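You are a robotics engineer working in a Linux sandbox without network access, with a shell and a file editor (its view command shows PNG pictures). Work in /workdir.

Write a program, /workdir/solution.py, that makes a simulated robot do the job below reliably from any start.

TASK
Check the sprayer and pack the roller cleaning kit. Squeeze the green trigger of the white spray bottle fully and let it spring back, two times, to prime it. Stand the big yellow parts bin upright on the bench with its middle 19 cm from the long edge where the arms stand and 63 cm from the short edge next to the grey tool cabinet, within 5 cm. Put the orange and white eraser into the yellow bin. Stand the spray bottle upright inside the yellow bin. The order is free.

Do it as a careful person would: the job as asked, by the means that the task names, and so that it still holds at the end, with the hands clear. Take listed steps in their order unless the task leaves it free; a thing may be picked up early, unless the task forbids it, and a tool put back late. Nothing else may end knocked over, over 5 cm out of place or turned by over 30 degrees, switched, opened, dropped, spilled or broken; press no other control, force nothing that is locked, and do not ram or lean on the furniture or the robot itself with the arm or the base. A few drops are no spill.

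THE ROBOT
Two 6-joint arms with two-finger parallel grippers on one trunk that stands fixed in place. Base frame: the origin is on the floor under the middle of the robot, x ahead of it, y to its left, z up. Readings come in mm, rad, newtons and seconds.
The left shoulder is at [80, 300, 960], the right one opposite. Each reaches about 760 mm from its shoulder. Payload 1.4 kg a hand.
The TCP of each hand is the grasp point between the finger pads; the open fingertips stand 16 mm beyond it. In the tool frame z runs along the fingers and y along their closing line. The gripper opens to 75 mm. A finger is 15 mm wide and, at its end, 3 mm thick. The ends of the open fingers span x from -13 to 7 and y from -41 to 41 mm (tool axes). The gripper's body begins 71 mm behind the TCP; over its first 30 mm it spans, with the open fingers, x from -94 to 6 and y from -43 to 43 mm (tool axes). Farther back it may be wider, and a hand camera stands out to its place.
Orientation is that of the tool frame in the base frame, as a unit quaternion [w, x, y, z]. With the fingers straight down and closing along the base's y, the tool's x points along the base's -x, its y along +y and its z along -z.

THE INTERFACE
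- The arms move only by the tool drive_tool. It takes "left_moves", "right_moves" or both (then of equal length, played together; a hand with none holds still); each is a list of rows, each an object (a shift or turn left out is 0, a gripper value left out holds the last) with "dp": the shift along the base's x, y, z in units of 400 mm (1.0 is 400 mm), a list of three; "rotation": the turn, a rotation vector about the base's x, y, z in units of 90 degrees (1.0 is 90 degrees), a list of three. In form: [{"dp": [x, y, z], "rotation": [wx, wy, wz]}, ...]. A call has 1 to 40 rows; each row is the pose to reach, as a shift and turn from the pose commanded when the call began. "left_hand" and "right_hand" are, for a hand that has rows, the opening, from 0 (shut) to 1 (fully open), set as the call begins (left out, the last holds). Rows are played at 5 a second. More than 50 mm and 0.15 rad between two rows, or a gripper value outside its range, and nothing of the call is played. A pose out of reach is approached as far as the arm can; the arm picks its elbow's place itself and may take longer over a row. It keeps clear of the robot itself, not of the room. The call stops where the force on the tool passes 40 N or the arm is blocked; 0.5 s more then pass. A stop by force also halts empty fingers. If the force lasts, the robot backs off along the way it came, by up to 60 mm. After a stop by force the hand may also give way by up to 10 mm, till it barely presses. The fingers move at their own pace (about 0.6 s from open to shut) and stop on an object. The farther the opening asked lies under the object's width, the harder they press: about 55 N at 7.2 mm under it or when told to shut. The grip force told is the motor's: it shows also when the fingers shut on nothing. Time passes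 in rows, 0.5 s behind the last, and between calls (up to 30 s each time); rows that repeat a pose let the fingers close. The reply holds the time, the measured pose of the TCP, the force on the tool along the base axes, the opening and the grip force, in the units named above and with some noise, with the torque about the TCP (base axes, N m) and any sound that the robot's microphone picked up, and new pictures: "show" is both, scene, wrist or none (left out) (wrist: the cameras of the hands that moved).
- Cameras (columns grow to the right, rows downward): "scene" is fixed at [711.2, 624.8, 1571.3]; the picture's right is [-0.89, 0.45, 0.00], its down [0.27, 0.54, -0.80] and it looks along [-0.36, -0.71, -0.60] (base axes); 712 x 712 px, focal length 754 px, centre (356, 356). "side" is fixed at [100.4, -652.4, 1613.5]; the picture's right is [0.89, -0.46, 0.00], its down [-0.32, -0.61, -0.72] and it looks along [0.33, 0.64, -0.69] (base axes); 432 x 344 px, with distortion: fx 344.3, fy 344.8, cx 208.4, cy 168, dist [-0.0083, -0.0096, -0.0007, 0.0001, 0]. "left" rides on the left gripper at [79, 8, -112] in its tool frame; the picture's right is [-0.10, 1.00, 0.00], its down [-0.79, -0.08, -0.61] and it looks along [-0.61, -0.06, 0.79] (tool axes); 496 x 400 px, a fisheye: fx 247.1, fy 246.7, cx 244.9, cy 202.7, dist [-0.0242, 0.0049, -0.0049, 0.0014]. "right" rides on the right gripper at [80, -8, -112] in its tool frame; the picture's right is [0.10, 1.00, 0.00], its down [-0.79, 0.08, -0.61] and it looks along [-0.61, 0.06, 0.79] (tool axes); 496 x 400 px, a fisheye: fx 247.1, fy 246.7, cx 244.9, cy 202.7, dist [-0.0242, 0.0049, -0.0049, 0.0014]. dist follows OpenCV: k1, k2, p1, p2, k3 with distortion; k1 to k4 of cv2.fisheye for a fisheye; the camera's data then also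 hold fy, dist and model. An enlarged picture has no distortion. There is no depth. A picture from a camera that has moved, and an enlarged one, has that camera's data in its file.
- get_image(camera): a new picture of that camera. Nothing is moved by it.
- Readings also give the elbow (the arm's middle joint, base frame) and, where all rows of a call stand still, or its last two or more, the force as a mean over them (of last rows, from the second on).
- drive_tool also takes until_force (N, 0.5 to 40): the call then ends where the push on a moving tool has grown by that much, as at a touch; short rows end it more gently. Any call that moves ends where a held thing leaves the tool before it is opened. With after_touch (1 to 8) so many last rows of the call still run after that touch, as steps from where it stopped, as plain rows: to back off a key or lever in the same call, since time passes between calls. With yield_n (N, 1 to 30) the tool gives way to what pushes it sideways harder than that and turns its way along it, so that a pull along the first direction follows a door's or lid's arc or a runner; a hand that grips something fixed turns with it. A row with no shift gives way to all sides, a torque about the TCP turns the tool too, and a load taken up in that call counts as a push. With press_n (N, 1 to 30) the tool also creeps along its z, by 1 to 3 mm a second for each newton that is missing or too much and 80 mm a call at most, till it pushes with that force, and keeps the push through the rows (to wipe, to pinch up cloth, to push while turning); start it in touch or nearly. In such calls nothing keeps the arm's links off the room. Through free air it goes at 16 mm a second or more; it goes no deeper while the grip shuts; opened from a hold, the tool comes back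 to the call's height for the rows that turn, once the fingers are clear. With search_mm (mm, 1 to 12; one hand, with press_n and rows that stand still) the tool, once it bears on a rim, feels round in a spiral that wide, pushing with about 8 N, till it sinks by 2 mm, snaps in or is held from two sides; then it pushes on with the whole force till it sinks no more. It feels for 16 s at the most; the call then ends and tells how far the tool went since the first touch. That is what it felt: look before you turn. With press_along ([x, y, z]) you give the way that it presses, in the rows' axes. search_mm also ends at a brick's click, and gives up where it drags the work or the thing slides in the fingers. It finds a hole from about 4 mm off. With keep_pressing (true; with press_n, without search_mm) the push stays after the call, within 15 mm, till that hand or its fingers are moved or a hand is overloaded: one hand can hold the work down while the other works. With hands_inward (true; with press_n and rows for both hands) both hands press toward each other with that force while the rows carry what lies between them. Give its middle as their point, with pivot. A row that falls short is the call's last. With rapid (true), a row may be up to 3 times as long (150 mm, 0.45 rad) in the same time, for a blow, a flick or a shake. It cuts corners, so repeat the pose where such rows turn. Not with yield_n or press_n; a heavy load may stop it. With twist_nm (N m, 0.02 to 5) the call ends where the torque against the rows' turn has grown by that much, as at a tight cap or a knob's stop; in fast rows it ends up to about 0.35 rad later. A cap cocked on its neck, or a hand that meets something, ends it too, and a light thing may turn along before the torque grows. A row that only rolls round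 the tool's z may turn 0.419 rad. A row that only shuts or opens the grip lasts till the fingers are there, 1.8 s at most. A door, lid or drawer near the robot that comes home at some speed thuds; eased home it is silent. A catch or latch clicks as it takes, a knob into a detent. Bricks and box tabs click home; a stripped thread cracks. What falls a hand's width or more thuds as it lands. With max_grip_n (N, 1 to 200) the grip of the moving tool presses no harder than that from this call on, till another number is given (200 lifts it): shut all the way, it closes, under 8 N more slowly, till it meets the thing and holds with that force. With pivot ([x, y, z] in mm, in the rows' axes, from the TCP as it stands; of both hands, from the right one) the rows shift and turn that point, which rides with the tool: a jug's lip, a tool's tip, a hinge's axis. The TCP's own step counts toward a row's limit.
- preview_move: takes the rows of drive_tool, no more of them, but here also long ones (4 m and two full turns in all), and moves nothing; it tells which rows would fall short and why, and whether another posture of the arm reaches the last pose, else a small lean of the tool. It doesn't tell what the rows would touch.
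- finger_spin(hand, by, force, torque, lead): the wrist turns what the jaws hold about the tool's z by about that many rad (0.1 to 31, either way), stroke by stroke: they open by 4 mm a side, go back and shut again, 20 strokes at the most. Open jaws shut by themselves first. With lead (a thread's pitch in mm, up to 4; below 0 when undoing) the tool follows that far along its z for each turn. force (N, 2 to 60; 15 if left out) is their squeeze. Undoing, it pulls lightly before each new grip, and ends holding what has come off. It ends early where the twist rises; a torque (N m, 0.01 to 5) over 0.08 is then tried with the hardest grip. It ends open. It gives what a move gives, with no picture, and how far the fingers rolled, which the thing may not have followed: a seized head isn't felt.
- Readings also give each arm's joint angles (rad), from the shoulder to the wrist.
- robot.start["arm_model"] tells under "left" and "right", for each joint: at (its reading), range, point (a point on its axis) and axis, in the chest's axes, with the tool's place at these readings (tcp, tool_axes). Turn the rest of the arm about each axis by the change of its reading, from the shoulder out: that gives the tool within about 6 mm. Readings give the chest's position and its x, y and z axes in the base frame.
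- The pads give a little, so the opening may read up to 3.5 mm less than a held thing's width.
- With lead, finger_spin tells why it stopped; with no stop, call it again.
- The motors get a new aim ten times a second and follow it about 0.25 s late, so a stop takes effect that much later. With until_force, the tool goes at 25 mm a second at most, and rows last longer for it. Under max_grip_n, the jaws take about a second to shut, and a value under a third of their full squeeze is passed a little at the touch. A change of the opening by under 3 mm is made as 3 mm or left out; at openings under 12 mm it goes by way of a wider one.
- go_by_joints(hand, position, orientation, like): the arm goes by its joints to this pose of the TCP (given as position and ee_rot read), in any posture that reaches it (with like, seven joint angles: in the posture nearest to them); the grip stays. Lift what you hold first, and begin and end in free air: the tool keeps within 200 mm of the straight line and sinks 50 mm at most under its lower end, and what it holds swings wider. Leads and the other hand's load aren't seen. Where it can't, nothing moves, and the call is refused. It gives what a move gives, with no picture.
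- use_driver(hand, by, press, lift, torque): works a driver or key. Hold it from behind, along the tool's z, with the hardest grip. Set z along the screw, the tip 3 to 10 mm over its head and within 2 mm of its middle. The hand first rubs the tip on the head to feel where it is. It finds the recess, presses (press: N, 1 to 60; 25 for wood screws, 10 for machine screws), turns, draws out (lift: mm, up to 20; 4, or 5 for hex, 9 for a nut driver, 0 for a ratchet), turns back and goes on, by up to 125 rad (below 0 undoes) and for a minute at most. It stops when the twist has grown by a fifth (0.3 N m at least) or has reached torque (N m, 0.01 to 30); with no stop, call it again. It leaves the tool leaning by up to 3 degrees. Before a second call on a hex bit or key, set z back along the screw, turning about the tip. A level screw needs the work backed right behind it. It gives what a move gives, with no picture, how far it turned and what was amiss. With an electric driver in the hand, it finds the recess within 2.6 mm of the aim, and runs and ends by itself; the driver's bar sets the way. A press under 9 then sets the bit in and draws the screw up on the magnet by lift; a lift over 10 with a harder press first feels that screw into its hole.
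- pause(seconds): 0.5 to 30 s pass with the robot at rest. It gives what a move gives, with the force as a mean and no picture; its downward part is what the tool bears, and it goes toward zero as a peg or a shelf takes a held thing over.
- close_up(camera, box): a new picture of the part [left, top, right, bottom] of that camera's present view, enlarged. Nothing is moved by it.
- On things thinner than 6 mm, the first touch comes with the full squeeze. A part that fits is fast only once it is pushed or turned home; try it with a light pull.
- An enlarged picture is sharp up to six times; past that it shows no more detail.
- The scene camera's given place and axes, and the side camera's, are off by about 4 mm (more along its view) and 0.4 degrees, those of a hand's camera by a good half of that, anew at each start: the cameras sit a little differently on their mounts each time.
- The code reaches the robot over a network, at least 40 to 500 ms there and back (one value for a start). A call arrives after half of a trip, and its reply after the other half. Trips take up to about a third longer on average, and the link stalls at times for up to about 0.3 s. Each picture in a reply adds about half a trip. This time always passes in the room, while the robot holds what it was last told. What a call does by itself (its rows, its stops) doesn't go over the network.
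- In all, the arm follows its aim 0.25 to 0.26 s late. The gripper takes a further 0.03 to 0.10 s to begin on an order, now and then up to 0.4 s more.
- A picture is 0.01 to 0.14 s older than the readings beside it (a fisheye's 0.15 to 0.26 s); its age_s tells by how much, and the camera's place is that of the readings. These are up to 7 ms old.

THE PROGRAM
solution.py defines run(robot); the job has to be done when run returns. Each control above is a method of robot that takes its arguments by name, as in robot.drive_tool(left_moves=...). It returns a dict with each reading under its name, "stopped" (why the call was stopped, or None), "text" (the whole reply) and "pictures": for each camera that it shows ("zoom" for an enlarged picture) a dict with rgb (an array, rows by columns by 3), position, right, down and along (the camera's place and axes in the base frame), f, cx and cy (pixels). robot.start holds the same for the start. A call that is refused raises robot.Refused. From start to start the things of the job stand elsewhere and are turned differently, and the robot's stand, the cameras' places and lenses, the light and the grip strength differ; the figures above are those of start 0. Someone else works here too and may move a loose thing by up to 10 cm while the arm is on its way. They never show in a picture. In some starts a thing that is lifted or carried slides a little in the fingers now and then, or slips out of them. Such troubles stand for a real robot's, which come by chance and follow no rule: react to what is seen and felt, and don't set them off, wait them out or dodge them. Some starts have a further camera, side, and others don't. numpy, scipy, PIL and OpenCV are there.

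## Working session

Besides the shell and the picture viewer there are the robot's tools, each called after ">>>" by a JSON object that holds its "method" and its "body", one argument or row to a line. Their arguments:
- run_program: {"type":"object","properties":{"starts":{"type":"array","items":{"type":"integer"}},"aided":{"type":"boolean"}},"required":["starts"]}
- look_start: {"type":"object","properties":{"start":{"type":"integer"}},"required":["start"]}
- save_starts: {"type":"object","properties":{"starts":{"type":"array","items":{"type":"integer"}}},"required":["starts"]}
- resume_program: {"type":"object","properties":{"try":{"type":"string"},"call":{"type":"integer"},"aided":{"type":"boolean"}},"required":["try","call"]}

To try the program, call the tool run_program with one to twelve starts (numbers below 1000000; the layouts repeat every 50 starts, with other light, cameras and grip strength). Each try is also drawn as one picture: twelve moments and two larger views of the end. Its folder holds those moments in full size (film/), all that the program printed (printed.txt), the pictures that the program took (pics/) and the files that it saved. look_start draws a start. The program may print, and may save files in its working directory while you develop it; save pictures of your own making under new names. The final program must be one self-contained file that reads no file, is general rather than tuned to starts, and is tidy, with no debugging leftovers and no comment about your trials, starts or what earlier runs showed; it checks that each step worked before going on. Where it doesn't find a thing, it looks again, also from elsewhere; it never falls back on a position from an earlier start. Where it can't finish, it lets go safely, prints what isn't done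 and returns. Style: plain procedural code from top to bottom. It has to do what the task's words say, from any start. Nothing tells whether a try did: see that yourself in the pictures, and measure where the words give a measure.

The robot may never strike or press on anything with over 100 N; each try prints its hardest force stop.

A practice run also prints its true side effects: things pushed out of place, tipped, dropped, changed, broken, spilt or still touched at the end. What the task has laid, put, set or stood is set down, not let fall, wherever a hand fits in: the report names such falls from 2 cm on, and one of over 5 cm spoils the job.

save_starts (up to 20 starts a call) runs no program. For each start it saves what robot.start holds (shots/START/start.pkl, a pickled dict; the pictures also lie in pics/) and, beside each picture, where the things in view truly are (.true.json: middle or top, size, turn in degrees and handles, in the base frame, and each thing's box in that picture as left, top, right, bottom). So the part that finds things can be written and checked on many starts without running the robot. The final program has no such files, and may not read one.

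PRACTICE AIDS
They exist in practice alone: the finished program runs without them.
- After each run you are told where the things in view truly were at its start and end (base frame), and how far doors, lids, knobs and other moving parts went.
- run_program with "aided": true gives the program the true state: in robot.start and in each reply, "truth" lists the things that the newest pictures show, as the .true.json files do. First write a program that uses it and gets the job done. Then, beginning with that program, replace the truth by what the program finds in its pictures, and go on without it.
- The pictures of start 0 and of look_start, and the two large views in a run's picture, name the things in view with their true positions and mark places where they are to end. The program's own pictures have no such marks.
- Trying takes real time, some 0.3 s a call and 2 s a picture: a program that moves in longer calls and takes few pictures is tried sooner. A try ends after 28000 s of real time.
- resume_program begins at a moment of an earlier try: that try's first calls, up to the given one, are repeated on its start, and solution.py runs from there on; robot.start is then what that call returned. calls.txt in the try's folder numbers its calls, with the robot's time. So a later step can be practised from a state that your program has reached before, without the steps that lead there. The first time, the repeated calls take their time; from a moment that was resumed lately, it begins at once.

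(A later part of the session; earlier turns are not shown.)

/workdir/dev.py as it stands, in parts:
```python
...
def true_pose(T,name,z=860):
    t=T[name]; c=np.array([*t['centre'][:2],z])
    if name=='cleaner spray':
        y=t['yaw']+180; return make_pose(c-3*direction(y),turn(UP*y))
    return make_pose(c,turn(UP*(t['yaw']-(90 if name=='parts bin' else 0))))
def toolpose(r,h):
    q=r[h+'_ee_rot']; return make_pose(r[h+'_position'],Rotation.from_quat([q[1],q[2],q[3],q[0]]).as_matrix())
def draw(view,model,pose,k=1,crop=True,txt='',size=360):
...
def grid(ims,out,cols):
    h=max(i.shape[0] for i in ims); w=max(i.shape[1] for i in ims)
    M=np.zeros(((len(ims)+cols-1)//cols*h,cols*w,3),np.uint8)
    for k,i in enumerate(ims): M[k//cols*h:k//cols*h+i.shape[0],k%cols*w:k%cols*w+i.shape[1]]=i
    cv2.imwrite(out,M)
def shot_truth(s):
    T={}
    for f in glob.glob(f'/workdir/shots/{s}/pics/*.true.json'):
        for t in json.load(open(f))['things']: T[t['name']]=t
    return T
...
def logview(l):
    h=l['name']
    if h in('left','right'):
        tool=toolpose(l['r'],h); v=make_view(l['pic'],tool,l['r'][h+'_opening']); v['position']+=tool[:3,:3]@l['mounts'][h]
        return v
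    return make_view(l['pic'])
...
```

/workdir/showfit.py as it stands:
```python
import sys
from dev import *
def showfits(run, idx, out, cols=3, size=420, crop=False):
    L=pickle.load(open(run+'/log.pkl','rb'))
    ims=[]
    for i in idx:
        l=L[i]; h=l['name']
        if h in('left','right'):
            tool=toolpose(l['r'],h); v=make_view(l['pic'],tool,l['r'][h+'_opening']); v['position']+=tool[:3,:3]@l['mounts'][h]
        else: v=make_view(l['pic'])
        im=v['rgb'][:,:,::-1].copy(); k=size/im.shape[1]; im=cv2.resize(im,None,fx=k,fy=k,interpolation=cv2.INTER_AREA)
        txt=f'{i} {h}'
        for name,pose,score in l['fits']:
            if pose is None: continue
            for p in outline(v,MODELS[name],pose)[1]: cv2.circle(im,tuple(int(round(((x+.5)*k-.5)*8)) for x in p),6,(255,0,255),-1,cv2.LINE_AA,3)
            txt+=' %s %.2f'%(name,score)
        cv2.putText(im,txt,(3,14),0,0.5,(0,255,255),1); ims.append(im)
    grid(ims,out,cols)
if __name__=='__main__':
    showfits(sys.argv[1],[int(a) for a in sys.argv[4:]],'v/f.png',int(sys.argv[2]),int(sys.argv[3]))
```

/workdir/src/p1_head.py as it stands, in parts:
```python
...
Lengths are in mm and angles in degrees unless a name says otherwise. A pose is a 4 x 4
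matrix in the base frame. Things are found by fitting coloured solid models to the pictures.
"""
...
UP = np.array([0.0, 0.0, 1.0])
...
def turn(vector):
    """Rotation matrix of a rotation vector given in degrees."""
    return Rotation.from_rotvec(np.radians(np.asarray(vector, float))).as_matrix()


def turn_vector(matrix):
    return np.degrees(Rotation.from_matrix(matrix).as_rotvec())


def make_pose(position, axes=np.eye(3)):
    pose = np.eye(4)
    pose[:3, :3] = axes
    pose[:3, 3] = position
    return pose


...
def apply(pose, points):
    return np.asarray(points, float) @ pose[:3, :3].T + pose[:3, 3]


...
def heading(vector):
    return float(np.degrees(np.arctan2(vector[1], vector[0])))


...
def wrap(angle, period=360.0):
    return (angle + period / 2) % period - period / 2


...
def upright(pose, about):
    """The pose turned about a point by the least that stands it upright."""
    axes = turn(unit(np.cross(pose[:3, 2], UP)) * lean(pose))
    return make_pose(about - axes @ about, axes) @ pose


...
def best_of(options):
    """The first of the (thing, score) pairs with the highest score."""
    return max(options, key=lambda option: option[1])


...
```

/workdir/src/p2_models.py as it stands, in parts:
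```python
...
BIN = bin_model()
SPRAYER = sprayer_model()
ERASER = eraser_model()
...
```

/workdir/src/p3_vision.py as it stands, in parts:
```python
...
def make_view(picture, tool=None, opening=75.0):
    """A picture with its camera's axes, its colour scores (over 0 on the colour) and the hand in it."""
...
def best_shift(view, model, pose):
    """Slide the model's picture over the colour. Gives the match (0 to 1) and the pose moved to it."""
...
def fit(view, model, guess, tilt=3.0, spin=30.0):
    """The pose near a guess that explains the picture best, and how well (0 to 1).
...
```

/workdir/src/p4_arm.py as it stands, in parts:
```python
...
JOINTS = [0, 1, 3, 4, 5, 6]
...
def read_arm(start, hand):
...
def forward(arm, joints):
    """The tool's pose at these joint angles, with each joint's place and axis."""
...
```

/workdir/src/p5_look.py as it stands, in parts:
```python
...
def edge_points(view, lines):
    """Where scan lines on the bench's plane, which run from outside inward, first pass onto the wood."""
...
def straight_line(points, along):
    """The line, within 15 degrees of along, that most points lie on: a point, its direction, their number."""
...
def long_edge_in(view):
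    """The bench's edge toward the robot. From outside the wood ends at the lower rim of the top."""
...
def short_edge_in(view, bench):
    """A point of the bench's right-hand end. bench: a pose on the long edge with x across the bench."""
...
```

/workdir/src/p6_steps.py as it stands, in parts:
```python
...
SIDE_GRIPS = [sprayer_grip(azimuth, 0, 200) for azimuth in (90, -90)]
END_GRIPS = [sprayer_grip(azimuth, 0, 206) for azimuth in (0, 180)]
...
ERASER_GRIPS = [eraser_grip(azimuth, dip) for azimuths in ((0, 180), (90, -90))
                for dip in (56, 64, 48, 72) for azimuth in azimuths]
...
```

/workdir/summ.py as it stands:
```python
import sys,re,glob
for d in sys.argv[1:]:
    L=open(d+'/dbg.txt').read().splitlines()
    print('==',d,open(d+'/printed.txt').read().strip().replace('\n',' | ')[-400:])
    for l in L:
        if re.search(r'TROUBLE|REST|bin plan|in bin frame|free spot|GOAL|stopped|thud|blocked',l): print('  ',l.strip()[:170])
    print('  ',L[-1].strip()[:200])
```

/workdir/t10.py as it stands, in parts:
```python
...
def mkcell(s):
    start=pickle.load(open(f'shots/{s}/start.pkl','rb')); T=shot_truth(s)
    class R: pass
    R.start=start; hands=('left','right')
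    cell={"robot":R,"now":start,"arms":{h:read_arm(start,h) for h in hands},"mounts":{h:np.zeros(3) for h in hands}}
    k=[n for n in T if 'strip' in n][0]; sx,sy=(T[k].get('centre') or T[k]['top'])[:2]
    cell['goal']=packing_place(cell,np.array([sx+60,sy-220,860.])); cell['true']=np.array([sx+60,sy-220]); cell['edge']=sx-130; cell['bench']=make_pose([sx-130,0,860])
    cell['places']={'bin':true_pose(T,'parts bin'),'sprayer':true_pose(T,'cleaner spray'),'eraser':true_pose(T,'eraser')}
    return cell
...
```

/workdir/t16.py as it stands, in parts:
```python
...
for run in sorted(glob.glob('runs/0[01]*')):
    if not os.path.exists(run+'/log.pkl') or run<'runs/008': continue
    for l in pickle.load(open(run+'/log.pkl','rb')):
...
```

```bash
cd /workdir && python3 summ.py runs/011_start{8,10,11,12,13,15,16,17,18,19,5} | grep -v "^==.*Done$" | grep -v "raw\|bin plan\|free spot\|TROUBLE" | cut -c1-125; sed -n 1,50p runs/011_start14/dbg.txt | cut -c1-170
```

```text
== runs/011_start8 Trouble: the left arm was stopped in row 20 (left hand): the held thing left the tool; the commanded pose 
   short edge [ 429.5 -713.9  860. ] GOAL [568.7 -79.3 860. ]
   #11 REST [ 1.  -1.  -1.6] T [587, 417] y148.0 t1 z860.0
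   #26 REST [ 3.7  0.5 -0.5] T [576, -83] y-126.0 t0 z860.0
   #32 REST [-1.2 -0.4  2.9] T [526, -49] y144.0 t1 z867.0
   eraser in bin frame [66.5  4.3  3.5] 0.28562556306573395 T [60.4  1.9]
   t235 l [ 468.  132. 1193.] err [13.  31.4 78.2] [ -2.7 -13.8  -0.2] lead [-16. -30.   4.] F [3. 1. 0.] op 0.0 stopped in r
   #47 REST [-1.7 -1.6  6.2] T [620, -111] y142.0 t1 z864.0
   #52 look bin T [576, -83] y-126.0 t0 z860.0 sprayer T [621, -112] y142.0 t0 z864.0 eraser T [526, -49] y144.0 t0 z864.0
== runs/011_start10 Done: the sprayer is primed and stands, with the eraser, in the bin at its place.
   short edge [ 419.7 -705.3  860. ] GOAL [570.1 -72.7 860. ]
   #11 REST [-0.3 -0.7  1.3] T [584, 411] y58.0 t1 z859.0
   #25 REST [ 0.2 -4.4  0.8] T [516, -187] y-63.0 t1 z860.0
   #28 REST [ 5.7 -4.1  3. ] T [579, -77] y-124.0 t0 z860.0
   #34 REST [ 1.2 -1.9  3.1] T [526, -44] y146.0 t0 z864.0
   eraser in bin frame [66.   4.1  3.5] -0.2214649254576675 T [62.4  2.3]
   #42 REST [-0.4  0.1  7.9] T [607, -114] y-34.0 t3 z862.0
   #48 look bin T [579, -77] y-124.0 t0 z860.0 sprayer T [615, -114] y-34.0 t0 z864.0 eraser T [526, -44] y146.0 t0 z864.0
== runs/011_start11 Trouble: the right arm was stopped in row 8 (right hand): the held thing left the tool; the commanded pos
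   short edge [ 419.2 -715.2  860. ] GOAL [565.8 -81.5 860. ]
   #11 REST [-0.7  0.8  4.6] T [583, 416] y59.0 t3 z859.0
   #25 REST [ 2.  -1.   5.1] T [520, -198] y-66.0 t0 z860.0
   t200 r [ 480. -194. 1039.] err [  7.3 -94.1  24.7] [-1.5 -6.  28.5] lead [ -2.  94. -11.] F [ 0. -1. -1.] op 0.0 stopped i
   #34 REST [ 6.2 -1.9  0.8] T [573, -86] y-126.0 t1 z860.0
   #40 REST [-1.8  0.8 -0.2] T [521, -48] y-37.0 t1 z864.0
   eraser in bin frame [63.5  3.8  3.5] -179.53252577638932 T [64.4 -0.2]
   t312 l [ 574.  408. 1172.] err [-5.4 -0.5 58.8] [ -0.9 -11.1  -0.5] lead [3. 1. 1.] F [0. 0. 0.] op 0.0 stopped in row 7 (
   #58 REST [-1.3  0.3 10.1] T [612, -98] y-37.0 t2 z863.0
   #63 look bin T [573, -86] y-126.0 t0 z860.0 sprayer T [616, -98] y-37.0 t0 z864.0 eraser T [521, -48] y-37.0 t0 z864.0
== runs/011_start12 Trouble: the bin is not where it was seen. | Done: the sprayer is primed and stands, with the eraser, in 
   short edge [ 422.1 -700.1  860. ] GOAL [566.2 -66.3 860. ]
   #16 REST [ 0.5 -2.3  1.1] T [562, 424] y-34.0 t1 z859.0
   #35 REST [-2.4 -3.2 -2.5] T [559, -62] y-128.0 t4 z860.0
   #41 REST [ 1.8 -0.3  3. ] T [512, -24] y-37.0 t1 z864.0
   eraser in bin frame [62.9  2.2  3.5] 177.05365900059348 T [60.6 -0.7]
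   #50 REST [-0.6  0.9  6.7] T [574, -103] y-38.0 t3 z862.0
   #55 look bin T [560, -61] y-127.0 t0 z860.0 sprayer T [575, -111] y-38.0 t0 z864.0 eraser T [512, -24] y-37.0 t0 z864.0
== runs/011_start13 Done: the sprayer is primed and stands, with the eraser, in the bin at its place.
   short edge [ 418.4 -749.2  860. ] GOAL [ 565.4 -115.7  860. ]
   #12 REST [0.2 0.6 2.6] T [576, 415] y-123.0 t5 z859.0
   #24 REST [-5.   1.4 -2.6] T [513, -227] y155.0 t2 z860.0
   #27 REST [-5.3  2.1  0.3] T [560, -113] y-130.0 t2 z860.0
   #33 REST [1.8 0.7 1.6] T [512, -71] y138.0 t1 z864.0
   eraser in bin frame [66.9  2.2  3.5] 1.5375826535561425 T [62.2 -2.9]
   #41 REST [-1.6 -0.8  5.1] T [599, -132] y140.0 t6 z862.0
   #46 look bin T [557, -114] y-131.0 t0 z860.0 sprayer T [614, -127] y136.0 t0 z864.0 eraser T [512, -71] y138.0 t0 z864.0
== runs/011_start15 Done: the sprayer is primed and stands, with the eraser, in the bin at its place.
   short edge [ 380.7 -691.1  860. ] GOAL [519.  -56.2 860. ]
   #10 REST [ 0.6 -0.4  1.6] T [528, 490] y-22.0 t4 z858.0
   #23 REST [10.7 -0.6  7.3] T [527, -55] y-129.0 t7 z860.0
   #29 REST [ 1.3 -1.   3.8] T [481, -19] y141.0 t1 z864.0
   eraser in bin frame [62.4  3.3  3.5] -1.429451492345986 T [58.4  1. ]
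   #37 REST [-2.3 -0.8  5.2] T [556, -83] y-40.0 t2 z863.0
   #42 look bin T [527, -55] y-129.0 t0 z860.0 sprayer T [557, -87] y-40.0 t0 z864.0 eraser T [481, -19] y141.0 t0 z864.0
== runs/011_start16 Done: the sprayer is primed and stands, with the eraser, in the bin at its place.
   short edge [ 359.4 -680.3  860. ] GOAL [510.2 -47.5 860. ]
   #11 REST [-0.4 -3.1 14.3] T [512, 491] y-24.0 t2 z860.0
   #27 REST [ 6.9 -3.3  5.9] T [514, -38] y-111.0 t5 z860.0
   #33 REST [-0.  -1.3  2.2] T [456, -15] y-21.0 t1 z864.0
   eraser in bin frame [60.1  3.4  3.5] 178.90994546447283 T [62.4 -0.7]
   #42 REST [ 0.  -0.8 13.6] T [553, -43] y-23.0 t4 z862.0
   #47 look bin T [514, -38] y-111.0 t0 z860.0 sprayer T [555, -54] y-21.0 t0 z864.0 eraser T [456, -15] y-21.0 t0 z864.0
== runs/011_start17 Trouble: the right arm was stopped in row 5 (right hand): the held thing left the tool; the commanded pos
   short edge [ 416.5 -655.1  860. ] GOAL [563.8 -22.3 860. ]
   #11 REST [-0.7  0.9  0.8] T [589, 419] y-118.0 t1 z860.0
   t153 r [ 527. -151.  970.] err [  57.  -188.7   12.8] [  1.5  -1.5 -49.5] lead [-52. 193.   3.] F [5. 2. 3.] op 0.0 stoppe
   #31 REST [-1.7 -1.6  7.4] T [571, -24] y-119.0 t1 z860.0
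   #37 REST [ 3.6 -1.1  1.1] T [519, 7] y-29.0 t1 z864.0
   eraser in bin frame [57.6  1.6  3.5] 178.22006102373223 T [60. -1.]
   #46 REST [-0.8 -1.2 12.2] T [607, -67] y147.0 t1 z864.0
   #51 look bin T [571, -24] y-119.0 t0 z860.0 sprayer T [607, -69] y147.0 t0 z864.0 eraser T [519, 6] y-28.0 t0 z864.0
== runs/011_start18 Done: the sprayer is primed and stands, with the eraser, in the bin at its place.
   short edge [ 426.4 -628.3  860. ] GOAL [571.7   3.8 860. ]
   #12 REST [-0.1 -0.6  1.2] T [582, 414] y148.0 t1 z860.0
   #27 REST [ 0.1 -5.5  3.6] T [515, -100] y-57.0 t9 z859.0
   #31 REST [ 7.  -2.2  6.2] T [573, 24] y-119.0 t11 z859.0
   #38 REST [ 1.8 -1.7  2.7] T [535, 34] y-26.0 t1 z864.0
   eraser in bin frame [38.6  3.9  3.5] 175.33201668536523 T [35.8 -0.4]
   #46 REST [-0.7 -0.1  2.6] T [619, 9] y154.0 t5 z862.0
   #51 look bin T [567, 18] y-116.0 t0 z860.0 sprayer T [624, -2] y154.0 t0 z864.0 eraser T [535, 34] y-26.0 t0 z864.0
== runs/011_start19 Trouble: the eraser is not where it was seen. | Done: the sprayer is primed and stands, with the eraser, 
   short edge [ 376.8 -658.8  860. ] GOAL [516.1 -24.1 860. ]
   #11 REST [-0.6  0.7  4.2] T [519, 492] y-113.0 t4 z859.0
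   #34 REST [ 3.8 -1.2 -2.1] T [467, -139] y-62.0 t0 z860.0
   #38 REST [4.6 1.9 0.5] T [522, -24] y-110.0 t0 z860.0
   #44 REST [ 1.4 -1.4  2.5] T [466, -4] y161.0 t1 z864.0
   eraser in bin frame [59.2  3.2  3.5] 1.7776785787906848 T [59.5  0.4]
   #54 REST [-0.1 -0.1  1.2] T [572, -18] y160.0 t5 z862.0
   #59 look bin T [522, -24] y-110.0 t0 z860.0 sprayer T [587, -13] y162.0 t0 z864.0 eraser T [466, -4] y161.0 t0 z864.0
== runs/011_start5 Done: the sprayer is primed and stands, with the eraser, in the bin at its place.
   short edge [ 419.  -682.9  860. ] GOAL [566.  -50.6 860. ]
   #10 REST [ 0.5 -0.3  1.5] T [580, 419] y-32.0 t2 z859.0
   #24 REST [0.1 5.7 3.4] T [560, -42] y-125.0 t3 z860.0
   #30 REST [ 0.8 -1.9  5.3] T [511, -5] y145.0 t3 z864.0
   eraser in bin frame [66.1  2.6  3.5] 1.3778067062871493 T [60.2 -0.6]
   #38 REST [-1.2 -0.9  7.3] T [601, -54] y-35.0 t2 z863.0
   #43 look bin T [559, -40] y-125.0 t0 z860.0 sprayer T [603, -59] y-35.0 t0 z864.0 eraser T [510, -5] y145.0 t0 z864.0
    t3 l [ 294.  300. 1070.] err [-1.1  0.6  0.3] [ 0.3  0.3 -0. ] lead [ 1. -1. -0.] F [ 2. -0.  3.] op 75.1  
    t6 r [ 293. -300. 1071.] err [-1.5  0.6  0.8] [0.  0.4 0. ] lead [ 2. -1. -1.] F [ 1. -2.  2.] op 75.1  
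    t10 l [ 295.  300. 1070.] err [ 0.3 -0.4  0. ] [ 0.2  0.3 -0.1] lead [-0.  0.  0.] F [-2.  3.  2.] op 75.1  
mount [ 3.7 -2.6 -3.3]
    t14 l [ 296.  299. 1069.] err [ 0.7 -0.5 -1.3] [-0.  -0.3  0.1] lead [-1.  0.  1.] F [-2.  2. -2.] op 75.1  
  #1 scene bin [ 526.8 -274.3  860.1] y-179 lean [0. 0.] s 0.95 T [530, -270] y-90.0 t0 z860.0
  #3 scene sprayer [614.8 126.6 860.2] y-149 lean [-0. -0.] s 0.88 T [624, 115] y32.0 t0 z860.0
    t20 r [ 390. -479. 1041.] err [-0.9  0.9  0.9] [-0.  -0.1 -0.1] lead [ 1. -1. -1.] F [-2.  2. -2.] op 75.1  
short edge, far look [ 398.3 -678.6  860. ]
    t23 r [ 421. -663.  916.] err [-1.4  0.7  5.9] [-0.1 -0.1 -0.4] lead [ 1. -1. -6.] F [-2.  3.  0.] op 75.1  
nearer 6 [566.8 -56.5 860. ]
short edge [ 421.9 -687.9  860. ] GOAL [561.8 -53.  860. ]
    t29 r [ 270. -195. 1068.] err [-0.7  1.  -2.1] [0.1 0.1 0. ] lead [ 1. -1.  2.] F [-1. -1. -3.] op 75.1  
  #7 scene eraser [379.9 277.5 860.2] y123 lean [ 0.  -0.1] s 0.94 T [404, 253] y-56.0 t0 z860.0
easiest sprayer 22.366121336355988 (array([ -0.,  -6., 200.]), array([0., 1., 0.]))
park at [567.  421.9 860. ] -121.47329504114045 [8, 4, 10, 5, 10, 6, 10, 6, 10, 6, 10, 6]
    t34 l [ 564.  207. 1060.] err [-1.  -1.4  0. ] [0.1 0.2 0.3] lead [ 1.  1. -0.] F [-3. -1.  0.] op 75.1  
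    t36 l [ 564.  207. 1060.]  lead [ 1.  1. -0.] F [-2. -0.  1.] op 52.1  
  #8 left sprayer [611.5 116.6 884. ] y-147 lean [-6.5 -3.6] s 0.82 T [624, 115] y32.0 t0 z860.0
  home_in 15 off [-23.6  -9.6   6.1] [-1.7 -0.6  7.4]
    t38 l [ 562.  198. 1080.] err [ 2.8  1.  -3.6] [-0.2  0.4 -0.2] lead [-3. -1.  4.] F [ 4.  1. -2.] op 52.1  
  #9 left sprayer [611.4 112.9 886.2] y-147 lean [-7.3 -3.6] s 0.86 T [624, 115] y32.0 t0 z860.0
  home_in 15 off [-6.1 -2.9  2.4] [ 0.6 -0.5  1.1]
  home_in 4 off [-5.7 -3.5 57.4] [ 0.6 -0.5  1.1]
    t41 l [ 587.  148. 1090.] err [-2.7  0.2  3.7] [-0.2 -0.2 -0. ] lead [ 3. -0. -4.] F [-5.  1. -1.] op 52.1  
    t42 l [ 589.  147. 1084.] err [-0.2 -0.1 -1.9] [-0.3  0.2 -0.1] lead [ 3. -0. -2.] F [-4.  1.  0.] op 52.1  
  #10 left sprayer [611.2 111.8 886. ] y-148 lean [-7.4 -3.4] s 0.81 T [624, 115] y32.0 t0 z860.0
  home_in 4 off [-1.7 -0.1  0.9] [ 0.3 -0.1  0.3]
    t45 l [ 605.  119. 1088.] err [-2.8  1.9  1.5] [-0.2 -0.1 -0.1] lead [ 3. -2. -1.] F [-6.  1. -0.] op 52.1  
    t46 l [ 608.  117. 1088.] err [-0.   0.1  1.8] [-0.1  0.1 -0.2] lead [ 3. -2. -3.] F [-5.  1. -0.] op 52.1  
    t48 l [ 609.  116. 1088.]  lead [ 2. -1. -3.] F [-4.  1.  1.] op 32.7  
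    t52 l [ 608.  118. 1092.] err [-0.1  1.4  4.4] [ 0.1 -0.7  0.1] lead [-3. -1. 69.] F [-2.  0. -8.] op 32.7  
    t54 l [ 614.  118. 1115.] err [  4.9   1.9 -10.7] [0.  0.8 0.6] lead [-11.  -1.  85.] F [  1.  -1. -10.] op 31.9  
    t56 l [ 611.  116. 1120.] err [ 2.   0.2 -6.2] [0.1 1.2 0.5] lead [-14.  -1.  90.] F [  1.   0. -11.] op 31.9  
    t62 l [ 563.  424. 1125.] err [ 0.4 -0.4 -1. ] [-0.3  0.4  0.9] lead [-4. -1. 61.] F [ -4.  -3. -10.] op 31.9  
    t63 l [ 563.  426. 1122.] err [0.3 1.3 7.4] [ 0.1 -0.1  0.2] lead [-3. -2. 52.] F [-1. -1. -5.] op 31.9  
    t65 l [ 563.  426. 1115.] err [ 0.3  0.9 -0.3] [0.2 0.1 0. ] lead [-3. -2. 52.] F [ 1. -2. -5.] op 31.9  
    t68 l [ 561.  422. 1108.] err [-1.6 -2.7 39.3] [ 1.8 -4.5 -0.8] lead [ 3.  4. 19.] F [-1.  0.  2.] op 31.6  
    t70 l [ 561.  422. 1108.] err [-0.1 -0.4 -0.6] [-0.3  0.2  0. ] lead [0. 0. 1.] F [-0.  1.  0.] op 31.6  
  #11 REST [-1.7 -3.1 19.7] T [590, 419] y39.0 t7 z857.0
    t71 l [ 561.  422. 1108.] err [ 0.   0.1 -0.1] [0. 0. 0.] lead [ 0. -0.  0.] F [ 0. -1. -1.] op 31.6  
    t73 l [ 561.  422. 1106.]  lead [-0. -0.  2.] F [0. 0. 0.] op 52.4  
  #12 left sprayer [576.9 409.5 887.7] y-134 lean [ -4.9 -11. ] s 0.81 T [590, 418] y39.0 t7 z857.0
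    t78 l [ 512.  479. 1079.] err [ 4.3  3.  -9. ] [-0.4  0.6  0.1] lead [-4. -3.  9.] F [6. 5. 1.] op 52.4  
easiest sprayer 2.8989003741084685 (array([ 14.5,  -6. , 200. ]), array([0., 1., 0.]))
    t79 l [ 497.  464. 1065.] err [-0.2 -0.8  4.8] [ 0.5 -0.5  0.3] lead [ 0.  1. -5.] F [-1. -1.  1.] op 52.4  
    t81 l [ 496.  464. 1066.]  lead [ 1.  2. -6.] F [-1. -1.  2.] op 75.1  
  #13 left sprayer [574.5 440.6 874.6] y-138 lean [-7.1 -5.7] s 0.88 T [585, 435] y40.0 t0 z860.0
  home_in 15 off [ -8.3  29.7 -24.3] [ 4.3 -0.8  8.1]
    t84 l [ 499.  477. 1067.] err [ -0.2 -24.8  -7.9] [-3.6  4.1  2.8] lead [ 0. 25.  8.] F [-2. -4.  1.] op 75.1  
```

```bash
cd /workdir && cat > t19.py <<'E'
from dev import *
import sys
for d in sorted(glob.glob('runs/011_*')):
    s=int(d.split('start')[1])%50; T=shot_truth(s); st=pickle.load(open(f'shots/{s}/start.pkl','rb'))
    k=[n for n in T if 'strip' in n][0]; sx,sy=(T[k].get('centre') or T[k]['top'])[:2]
    arm=read_arm(st,'right'); bench=make_pose([sx-130,0,860])
    L=pickle.load(open(d+'/log.pkl','rb')); out='%2d'%s
    for l in [l for l in L if l['name']=='right' and not l['fits']][:2]:
        v=logview(l); w=forward(arm,np.array(l['r']['right_joint angles'])[JOINTS])[1][3]
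        y, x = np.meshgrid(np.arange(-1000, -400, 2.0), np.arange(20, 260, 4.0))
        line = straight_line(edge_points(v, apply(bench, np.stack([x, y, 0 * x], axis=-1))), bench[:3, 0])
        e=short_edge_in(v,bench); le=long_edge_in(v)
        out+=' | h %.0f wy %.0f err %5.1f dir %4.1f n%d'%(w[2]-860,w[1]-(sy-850),e[1]-(sy-850),heading(line[1]),line[2])
        if le is not None: out+=' long %5.1f %4.1f'%((le[0]+le[1]*((v['tool'][:3,3]-le[0])@le[1]))[0]-(sx-130),heading(le[1])-90)
    for c in ('scene','side'):
        if c in st['pictures']:
            e=short_edge_in(make_view(st['pictures'][c]),bench)
            if e is not None: out+=' %s %.0f'%(c,e[1]-(sy-850))
    print(out)
    out='     bin'
    for l in L:
        for name,p,sc in l['fits']:
            if name!='bin' or sc<0.8 or 'parts bin' not in l['seen']: continue
            t=true_pose(l['truth'],'parts bin')
            if l['name'] in('scene','side'): out+=' %s %s'%(l['name'],(p-t)[:2,3].round())
            if l['name']!='right': continue
            w=forward(arm,np.array(l['r']['right_joint angles'])[JOINTS])[1][3]; tool=toolpose(l['r'],'right')
            u=upright(p,w); dy=wrap(heading(t[:3,0])-heading(u[:3,0])); R=turn(UP*dy); u2=make_pose(w-R@w,R)@u
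            o=' [%s %s %s]'%((upright(p,tool[:3,3])-t)[:3,3].round(),(u-t)[:3,3].round(),(u2-t)[:3,3].round())
            last=o
            if 'first' not in out: out+=' first'+o
    print(out,'last',last if s!=14 else '')
E
python3 t19.py | sed 's/\. / /g; s/\.\]/]/g; s/  */ /g'
```

```text
10 | h 421 wy 243 err -10.1 dir -5.1 n31 long 8.2 -2.6 | h 276 wy 52 err -5.1 dir -2.7 n60
 bin scene [ 2 -7] first [[ 6 -4 2] [-0 -8 -0] [-6 -2 -0]] last [[ 4 -17 7] [ 0 -23 5] [-8 -4 5]]
11 | h 420 wy 243 err -17.6 dir -3.8 n31 long 8.2 -0.4 | h 274 wy 47 err -15.2 dir -1.2 n60 long 5.5 0.6
 bin scene [-5 -3] first [[ 1 -9 2] [-8 -6 -1] [-10 -4 -1]] scene [-5 -5] last [[-0 -5 9] [ -4 -14 6] [-7 -7 6]]
12 | h 421 wy 240 err 15.5 dir 2.8 n40 long 9.0 2.2 | h 273 wy 78 err 0.0 dir 2.8 n59 long 16.7 3.6 side 1
 bin scene [-6 6] first [[ 3 11 0] [ 6 13 1] [11 2 1]] scene [-6 6] last [[ -4 20 -40] [-18 19 -45] [-32 41 -45]]
13 | h 422 wy 293 err -21.5 dir 1.9 n35 long -7.0 0.9 | h 276 wy 42 err 0.3 dir -0.1 n60
 bin scene [0 5] first [[-2 -0 -0] [-3 4 -0] [-2 5 -0]] last [[ -5 -4 -24] [-22 4 -30] [-35 32 -30]]
14 | h 421 wy 241 err 21.5 dir 2.3 n41 long -7.2 0.1 | h 276 wy 81 err 11.9 dir 1.3 n60
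 bin scene [-3 -4] scene [-3 -4] scene [-3 -4] scene [-3 -4] scene [-3 -4] scene [-3 -4] scene [-3 -4] scene [-3 -4] scene [-3 -4] scene [-3 -4] last 
15 | h 421 wy 245 err 16.3 dir 6.6 n24 long 3.9 0.4 | h 277 wy 76 err 8.9 dir 3.9 n16 side 7
 bin scene [0 4] first [[ 0 3 -3] [ 6 4 -3] [ 8 1 -3]] last [[ -3 0 -20] [ -6 7 -20] [-13 19 -20]]
16 | h 421 wy 243 err 29.2 dir -2.1 n40 long -6.3 -4.8 | h 278 wy 91 err 19.9 dir -2.5 n60 long 1.2 -7.0 scene 8
 bin scene [-1 6] first [[ 2 2 -5] [12 -3 -1] [ 6 9 -1]] last [[ 8 -26 -6] [ 23 -29 0] [ 9 -2 0]]
17 | h 421 wy 193 err -0.3 dir -4.9 n41 long 6.7 -3.2 | h 276 wy 60 err -5.0 dir -3.0 n60 long 5.3 -3.0
 bin scene [-4 -2] first [[-4 -1 -1] [-7 -9 -2] [-0 -2 -2]] scene [-4 -2] last [[ 8 -15 3] [ 10 -24 2] [-1 -3 2]]
18 | h 419 wy 193 err 29.5 dir 1.8 n60 long -8.3 -2.0 | h 275 wy 91 err 22.3 dir 1.2 n60
 bin scene [1 5] first [[ 6 -2 -9] [ 24 -11 -2] [ 23 -10 -2]] last [[ 6 -20 -20] [ 20 -15 -13] [ 9 3 -13]]
19 | h 421 wy 194 err -11.0 dir -5.7 n36 long 15.9 -3.6 | h 277 wy 51 err -8.9 dir -3.2 n56
 bin scene [-5 10] scene [-5 10] first [[ 8 -6 5] [ -3 -10 2] [-9 -2 2]] last [[ 7 -10 11] [ 1 -20 7] [-12 4 7]]
 5 | h 421 wy 243 err 19.0 dir 5.3 n43 long -16.1 0.9 | h 278 wy 82 err 17.0 dir 2.6 n60 scene 25
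 bin scene [1 1] first [[ 4 -9 -9] [16 6 -4] [14 4 -4]] last [[ 1 -10 -20] [ 8 3 -14] [ 5 9 -14]]
 8 | h 422 wy 241 err -29.8 dir -2.7 n33 long 10.6 0.4 | h 276 wy 31 err -13.9 dir -0.7 n60
 bin scene [-3 7] first [[-1 -3 11] [-8 -1 7] [-7 -4 7]] last [[-0 -5 16] [-6 -9 13] [-6 -8 13]]
```

```bash
cd /workdir && cat > t20.py <<'E'
from dev import *
import sys
ims=[]
for d in sorted(glob.glob(sys.argv[1])):
    s=int(d.split('start')[1])%50; T=shot_truth(s); st=pickle.load(open(f'shots/{s}/start.pkl','rb'))
    k=[n for n in T if 'strip' in n][0]; sx,sy=(T[k].get('centre') or T[k]['top'])[:2]
    bench=make_pose([sx-130,0,860])
    L=pickle.load(open(d+'/log.pkl','rb')); out='%2d'%s
    ref=[p for l in L for n,p,sc in l['fits'] if n=='bin'][0]; t=true_pose(T,'parts bin')
    l=[l for l in L if l['name']=='right'][0]
    v=logview(l); p,sc=best_of([fit(v,BIN,ref,4,8),fit(v,BIN,best_shift(v,BIN,ref)[1],4,8)])
    ims.append(draw(v,BIN,p,crop=False,txt='%d %.2f'%(s,sc)))
    out+=' score %.2f raw %5.1f'%(sc,short_edge_in(v,bench)[1]-(sy-850))
    for r in (t,ref):
        M=r@np.linalg.inv(p); w=dict(v); w['position']=apply(M,v['position']); w['axes']=v['axes']@M[:3,:3].T; w['tool']=M@v['tool']
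        y, x = np.meshgrid(np.arange(-1000, -400, 2.0), np.arange(20, 260, 4.0))
        line = straight_line(edge_points(w, apply(bench, np.stack([x, y, 0 * x], axis=-1))), bench[:3, 0])
        e=line[0]+line[1]*((r[:3,3]-line[0])@line[1])
        out+=' | %5.1f dir %4.1f'%(e[1]-(sy-850),heading(line[1]))
    print(out,t[:2,3])
grid([cv2.resize(i,None,fx=.65,fy=.65,interpolation=cv2.INTER_AREA) for i in ims],'v/f.png',4)
E
python3 t20.py 'runs/011_*'
```

```text
10 score 0.96 raw -10.1 |   1.7 dir  0.5 |  -5.9 dir  0.0 [ 589. -173.]
11 score 0.97 raw -17.6 |  -3.4 dir -0.2 |  -6.9 dir -0.8 [ 517. -347.]
12 score 0.97 raw  15.5 | -76.9 dir -1.4 | -71.0 dir -1.1 [ 535. -384.]
13 score 0.98 raw -21.5 |  -5.6 dir  0.6 |  -0.1 dir  1.0 [ 466. -251.]
14 score 0.98 raw  21.5 |  -3.0 dir  0.6 |  -7.8 dir  1.2 [ 530. -270.]
15 score 0.96 raw  16.3 |   4.0 dir  2.3 |   6.7 dir  1.8 [ 480. -270.]
16 score 0.97 raw  29.2 |  -3.8 dir  0.8 |   2.4 dir  0.4 [ 439. -310.]
17 score 0.97 raw  -0.3 |  -5.6 dir -0.3 |  -7.3 dir -0.5 [ 533. -318.]
18 score 0.96 raw  29.5 | -10.5 dir -1.3 |  -5.8 dir -1.2 [ 574. -292.]
19 score 0.96 raw -11.0 | -13.5 dir -0.7 |  -3.9 dir -1.7 [ 530. -243.]
 5 score 0.98 raw  19.0 |  -1.4 dir  4.4 |   0.3 dir  4.1 [ 459. -223.]
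 8 score 0.98 raw -29.8 |  -4.1 dir  1.2 |   3.4 dir  1.0 [ 511. -257.]
```

View /workdir/v/f.png

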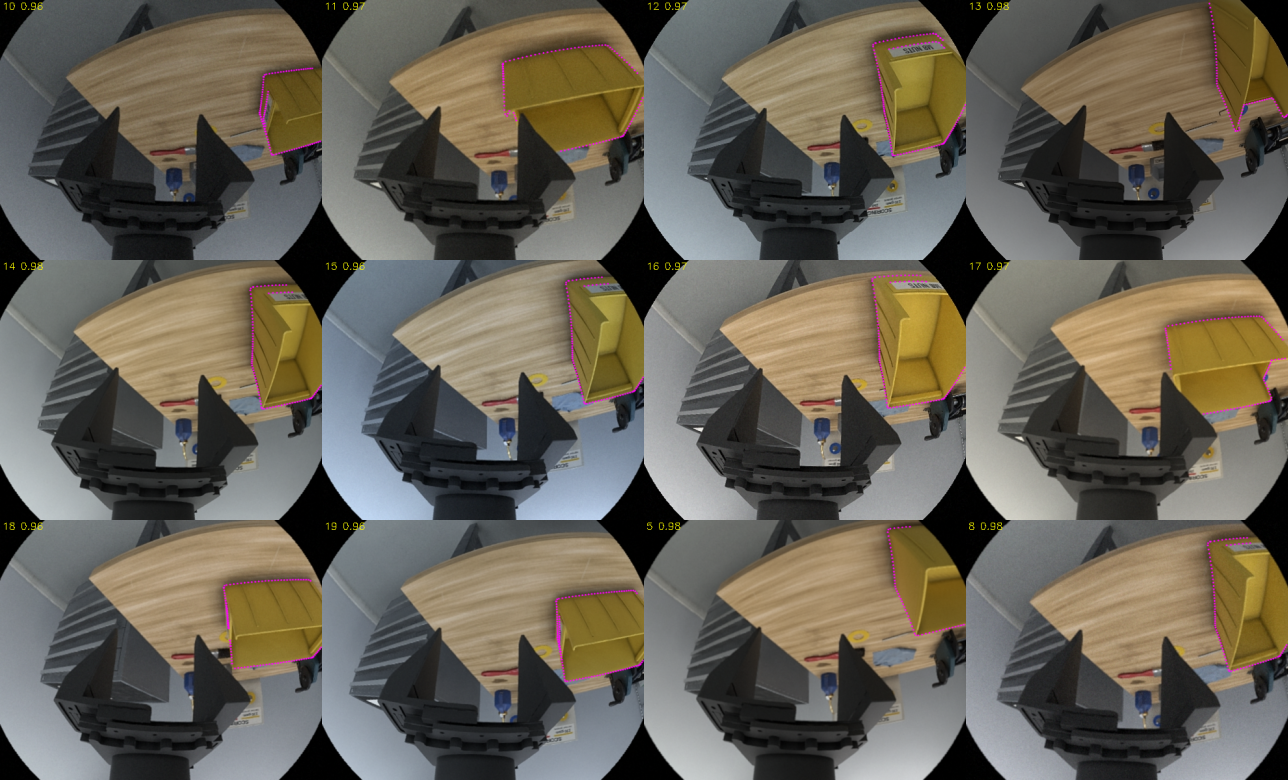

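```bash
cd /workdir && sed -n 50,75p runs/011_start14/dbg.txt | cut -c1-170; python3 - <<'E'
import pickle,numpy as np
M=pickle.load(open('runs/011_start14/moves.pkl','rb'))
for m in M:
    if 66<m['r']['time_s']<100: print(round(m['r']['time_s']),m['hand'],np.degrees(m['r']['left_joint angles']).round())
st=pickle.load(open('shots/14/start.pkl','rb')); print(np.degrees(st['arm_model']['left']['range']).round())
E
python3 showfit.py runs/011_start14 3 420 8 10 11 12 13 14
```

```text
    t84 l [ 499.  477. 1067.] err [ -0.2 -24.8  -7.9] [-3.6  4.1  2.8] lead [ 0. 25.  8.] F [-2. -4.  1.] op 75.1  
    t85 l [ 500.  481. 1070.] err [  0.5 -21.1  -4.9] [-2.7  3.2  3. ] lead [-0. 46. 13.] F [-3. -2.  1.] op 75.1  
    t86 l [ 499.  481. 1068.] err [ -0.1 -20.5  -7.1] [-2.7  3.   2.7] lead [-0. 67. 20.] F [-5. -5. -1.] op 75.1  
    t87 l [ 500.  483. 1070.] err [  1.2 -18.4  -5. ] [-2.   2.1  2.6] lead [-1. 85. 25.] F [-4. -2. -1.] op 75.1  
    t88 l [ 502.  485. 1074.] err [  2.4 -16.6  -1.1] [-1.3  1.1  2.6] lead [ -4. 102.  26.] F [-3. -4. -1.] op 75.1  
  #14 left sprayer [568.5 439.3 874.5] y-138 lean [-6.  -5.9] s 0.90 T [585, 435] y40.0 t0 z860.0
  home_in 15 off [ -0.5   5.1 -16.7] [2.6 0.6 1. ]
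    t91 l [ 503.  404. 1045.] err [  9.4 -96.9 -29.3] [-12.3  13.2  14.3] lead [-9. 97. 29.] F [ 5.  4. -0.] op 75.1  
    t93 l [ 497.  484. 1066.] err [  4.1 -16.6  -8.4] [-2.1  3.1  3.5] lead [-14. 113.  38.] F [4. 3. 0.] op 75.1  
    t94 l [ 495.  483. 1061.] err [  2.2 -17.8 -13.5] [-2.2  3.7  3.5] lead [-16. 131.  51.] F [ 1. -0. -2.] op 75.1  
    t96 l [ 495.  484. 1065.] err [  2.1 -17.1  -9.8] [-1.4  3.1  3.4] lead [-18. 148.  61.] F [ 0. -1. -2.] op 75.1  
    t97 l [ 495.  484. 1071.] err [  1.6 -17.   -3.1] [-0.4  2.5  3.3] lead [-19. 165.  64.] F [-3. -6. -2.] op 75.1  
  #15 left sprayer [590.4 450.2 875.6] y-138 lean [-7.  -6.7] s 0.91 T [585, 435] y40.0 t0 z860.0
  home_in 15 off [-0.1 35.4 -5.3] [ 3.7 -1.9  3.4]
TROUBLE row 1 steps farther than a row can; nothing moved
    t103 l [ 273.    4. 1010.] err [  21.  -161.2  -60.2] [ 7.1  3.  41.1] lead [-21. 161.  60.] F [1. 0. 2.] op 75.1  
  #16 scene bin [ 526.8 -274.3  860.1] y-179 lean [0. 0.] s 0.95 T [530, -270] y-90.0 t0 z860.0
  #18 scene sprayer [599.  402.1 884.9] y-140 lean [ 0. -0.] s 0.91 T [585, 435] y40.0 t0 z860.0
  #20 scene eraser [379.9 277.6 860.2] y124 lean [ 0.  -0.1] s 0.94 T [404, 253] y-56.0 t0 z860.0
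easiest sprayer 36.82549675655694 (array([  6.,  -0., 206.]), array([-1.,  0.,  0.]))
park at [567.  421.9 860. ] -121.4732950411405 [6, 8, 7, 10, 7, 10, 8, 11, 8, 11, 8, 11]
    t110 l [ 282.   -6. 1005.] err [-243.1 -346.6  -85.8] [-19.8  57.4 -26.8] lead [243. 347.  86.] F [-3.  2. -2.] op 75.1  
    t112 l [ 282.   -7. 1005.]  lead [243. 347.  86.] F [-1.  3. -1.] op 68.0  
  #21 left sprayer [591.3 407.1 862.6] y-143 lean [-3.3  4.1] s 0.91 T [585, 435] y40.0 t0 z860.0
  home_in 15 off [-255.7  327.1  110.4] [-21.8 -58.4 -25.1]
    t113 l [ 282.   -7. 1005.] err [-232.6 -355.5  -63.4] [-14.1  59.9 -27. ] lead [233. 355.  63.] F [-1.  3. -2.] op 68.0  
68 left [-30.  17.   0. 106. -40.  28.  -6.]
70 left [-30.  17.   0. 106. -40.  28.  -6.]
71 left [-30.  17.   0. 106. -40.  28.  -6.]
73 left [-30.  17.   0. 106. -40.  28.  -5.]
78 left [-41.  23.   0.  87.  16.   7. -46.]
79 left [-41.  21.   0. 106. -37.   5.  -0.]
81 left [-41.  21.   0. 106. -38.   5.   0.]
84 left [-43.  24.   0. 103. -43.   3.   2.]
85 left [-43.  24.   0. 102. -42.   3.   1.]
86 left [-43.  25.   0. 103. -49.   2.   6.]
87 left [-43.  26.   0. 102. -54.   2.  10.]
88 left [-43.  27.   0. 102. -61.   2.  14.]
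91 left [-33.  11.   0. 120. -35.  23.   4.]
93 left [-43.  22.   0.  96.  -8.   3. -25.]
94 left [-43.  23.   0.  96.  -2.   3. -31.]
96 left [-43.  23.   0.  93.   6.   3. -37.]
97 left [-43.  23.   0.  89.  17.   3. -45.]
[[-148.  173.]
 [ -88.  118.]
 [   0.    0.]
 [   2.  175.]
 [ -88.   88.]
 [   2.  178.]
 [-118.  118.]]
```

View /workdir/v/f.png

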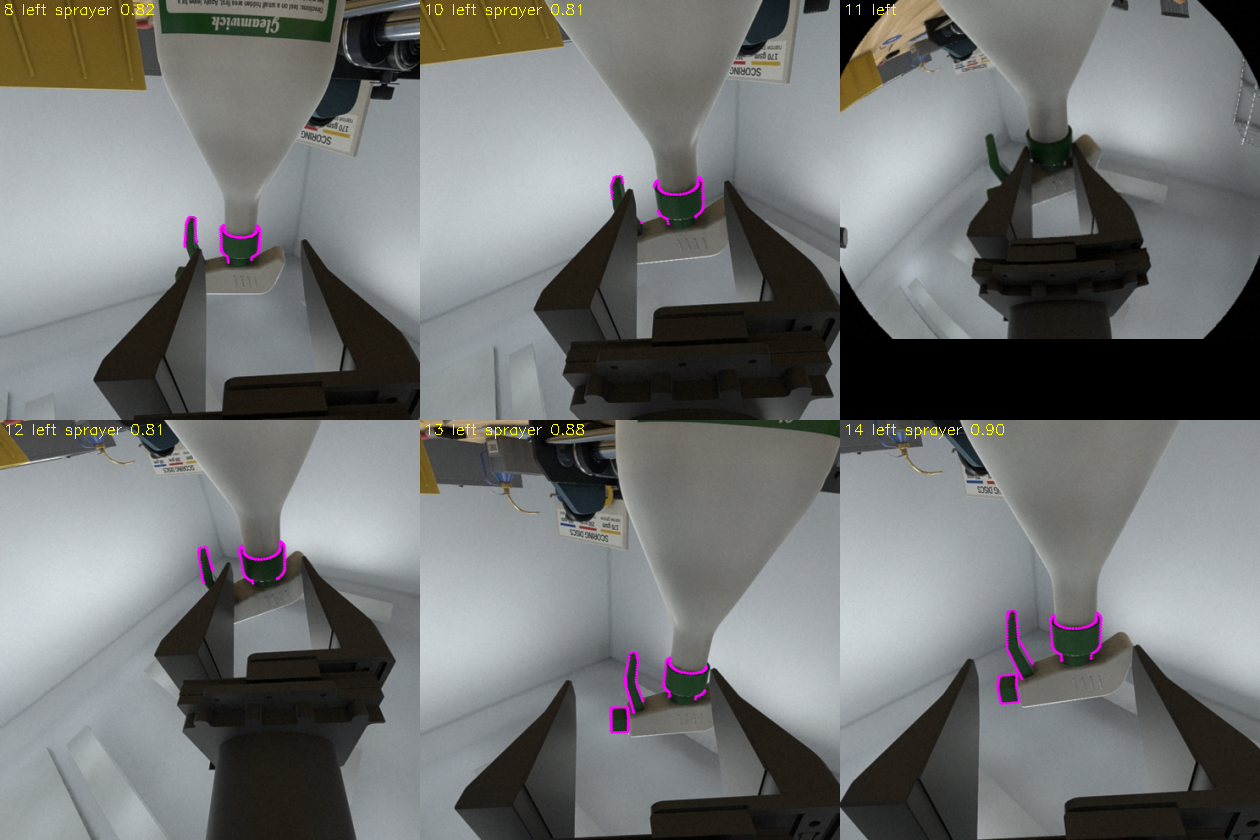

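```bash
cd /workdir && ls runs/011_start14; sed -n 38,52p runs/011_start14/calls.txt | cut -c1-400; python3 - <<'E'
import pickle,numpy as np
M=pickle.load(open('runs/011_start14/moves.pkl','rb'))
for m in M:
    if 83<m['r']['time_s']<85.5: print(m['r'])
E
```

```text
calls.txt
dbg.txt
film
film.png
log.pkl
moves.pkl
pics
printed.txt
solution.py
38 73.7 s close_up
39 77.5 s drive_tool
40 79.3 s drive_tool
41 81.4 s drive_tool
42 81.7 s close_up
43 83.5 s drive_tool
44 84.7 s drive_tool
45 86.0 s drive_tool
46 87.2 s drive_tool
47 88.4 s drive_tool
48 88.7 s close_up
49 90.6 s drive_tool
50 93.0 s drive_tool
51 94.3 s drive_tool
52 95.5 s drive_tool
{'stopped': None, 'time_s': 83.5, 'left_position': [498.9, 477.0, 1066.7], 'left_ee_rot': [0.663, 0.29, 0.643, -0.25], 'left_contact_force': [-2.5, -3.7, 0.6], 'left_moment': [-0.03, 0.0, 0.08], 'left_opening': 75.1, 'left_gripper_force': 0.0, 'left_joint angles': [-0.742, 0.419, 0.0, 1.794, -0.742, 0.044, 0.037], 'left_elbow': [153.9, 385.8, 1201.0], 'left hand out of reach, approached as far as the arm can': 'row 3 (row 3: joint 5 at its end (1 is at the shoulder); short by 10.0 mm and 0.035 rad)', 'right_position': [270.0, -195.0, 1069.4], 'right_ee_rot': [0.293, -0.217, 0.929, 0.07], 'right_contact_force': [-0.3, -0.5, -0.4], 'right_moment': [0.01, 0.0, 0.05], 'right_opening': 75.1, 'right_gripper_force': 0.0, 'right_joint angles': [0.463, -0.475, 0.0, 1.894, 1.108, 1.571, 0.005], 'right_elbow': [-30.0, -345.1, 1195.1], "left joints allow a turn about the tool's z of": [2.269, -2.269], 'chest position': [-0.1, -0.1, 959.9], 'chest axes': [[1.0, 0.0, 0.0], [0.0, 1.0, 0.0], [0.0, 0.0, 1.0]]}
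{'stopped': None, 'time_s': 84.7, 'left_position': [499.6, 480.7, 1069.7], 'left_ee_rot': [0.666, 0.296, 0.64, -0.241], 'left_contact_force': [-3.3, -2.2, 0.7], 'left_moment': [-0.04, 0.0, 0.03], 'left_opening': 75.1, 'left_gripper_force': 0.0, 'left_joint angles': [-0.747, 0.419, 0.0, 1.782, -0.735, 0.044, 0.019], 'left_elbow': [153.9, 386.9, 1201.0], 'left hand out of reach, approached as far as the arm can': 'row 2 (row 2: joint 5 at its end (1 is at the shoulder); short by 11.0 mm and 0.035 rad)', 'right_position': [270.0, -195.0, 1069.4], 'right_ee_rot': [0.293, -0.217, 0.929, 0.07], 'right_contact_force': [-0.9, -1.6, -1.0], 'right_moment': [0.03, 0.03, 0.03], 'right_opening': 75.1, 'right_gripper_force': 0.0, 'right_joint angles': [0.463, -0.475, 0.0, 1.894, 1.11, 1.571, 0.005], 'right_elbow': [-30.0, -345.1, 1195.1], "left joints allow a turn about the tool's z of": [2.443, -2.094], 'chest position': [-0.1, -0.1, 959.9], 'chest axes': [[1.0, 0.0, 0.0], [0.0, 1.0, 0.0], [0.0, 0.0, 1.0]]}
```

```bash
cd /workdir && cat > t21.py <<'E'
from dev import *
import sys,re
ims=[]
for d in sorted(glob.glob(sys.argv[1])):
    L=pickle.load(open(d+'/log.pkl','rb')); out=d[-7:]
    rests=[int(m) for m in re.findall(r'#(\d+) REST',open(d+'/dbg.txt').read())]
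    for i in rests:
        l=L[i]
        if l['name']!='left': continue
        v=logview(l); tool=v['tool']
        if l['r']['left_opening']>27:
            c=[(g,)+fit(v,SPRAYER,tool@np.linalg.inv(g),4,15) for g in END_GRIPS+SIDE_GRIPS]; m=SPRAYER; about=[0,0,212]
        else:
            c=[(g,)+best_of([fit(v,ERASER,tool@np.linalg.inv(g),6,10),fit(v,ERASER,best_shift(v,ERASER,tool@np.linalg.inv(g))[1],6,10)]) for g in ERASER_GRIPS[:2]]; m=ERASER; about=[0,0,6]
        g,p,sc=max(c,key=lambda x:x[2])
        if m is ERASER: ims.append(draw(v,m,p,txt='%s %.2f'%(d[-7:],sc),size=300))
        rel=np.linalg.inv(tool@np.linalg.inv(g))@p
        out+=' | %s %.2f %s %s'%('S' if m is SPRAYER else 'E',sc,(apply(rel,about)-about).round(),turn_vector(rel[:3,:3]).round())
    print(re.sub(r'\.(?=[ \]])','',out))
grid(ims,'v/f.png',4)
E
python3 t21.py 'runs/011_*'
```

```text
start10 | S 0.84 [ 8  0 -8] [-1 -7 -1] | E 0.00 [ 0  1 -0] [-1  0  2] | S 0.83 [ 6 -0 -7] [-1 -7 -0]
start11 | S 0.89 [  6   1 -12] [-2 -2  0] | E 0.00 [-0  1 -0] [-0  0  0] | S 0.84 [ 7 -0 -6] [-0 -7 -1]
start12 | S 0.90 [ 5 -0 -7] [-1 -4 -0] | E 0.00 [ 3 -1  2] [ 0 -0 -0] | S 0.84 [ 3 -0 -3] [ 0 -4  0]
start13 | S 0.68 [-3 -1 -4] [ 0  4 -5] | E 0.00 [-0  0 -0] [-0  0  1] | S 0.46 [ 3 -0 -0] [ 1 -4 -3]
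start14 | S 0.83 [ 15   0 -13] [ -1   2 -20]
start15 | S 0.79 [-0 -1 -1] [ 2 -1 -1] | E 0.00 [-2  2 -1] [0 1 5] | S 0.83 [ 1  1 -2] [-1 -3  0]
start16 | S 0.92 [  4   0 -13] [-0 -2 -0] | E 0.00 [2 0 1] [-1  0  2] | S 0.88 [  4   0 -14] [ 0 -1 -0]
start17 | S 0.70 [-4 -0 -4] [0 1 0] | E 0.00 [-1  1 -1] [2 4 4] | S 0.54 [ 2  1 -1] [-1  2  0]
start18 | S 0.89 [ 0  1 -2] [-0 -0  0] | E 0.00 [ 5  1 -1] [-1  1  2] | S 0.67 [ 6  0 -7] [ 0 -4 -5]
start19 | S 0.68 [-3 -0 -2] [ 0  2 -0] | E 0.00 [1 0 0] [-1 -0  1] | S 0.57 [-0 -0 -2] [0 2 4]
_start5 | S 0.78 [-4  0  3] [ 0  2 -1] | E 0.00 [-7  1  4] [ 1 -0 -2] | S 0.84 [ 4  0 -2] [-2 -2 -0]
_start8 | S 0.88 [-1 -3 -1] [ 1 -2  2] | E 0.00 [-2 -0 -1] [-0  0  0] | S 0.65 [ 7  0 -6] [-1 -5 -4]
```

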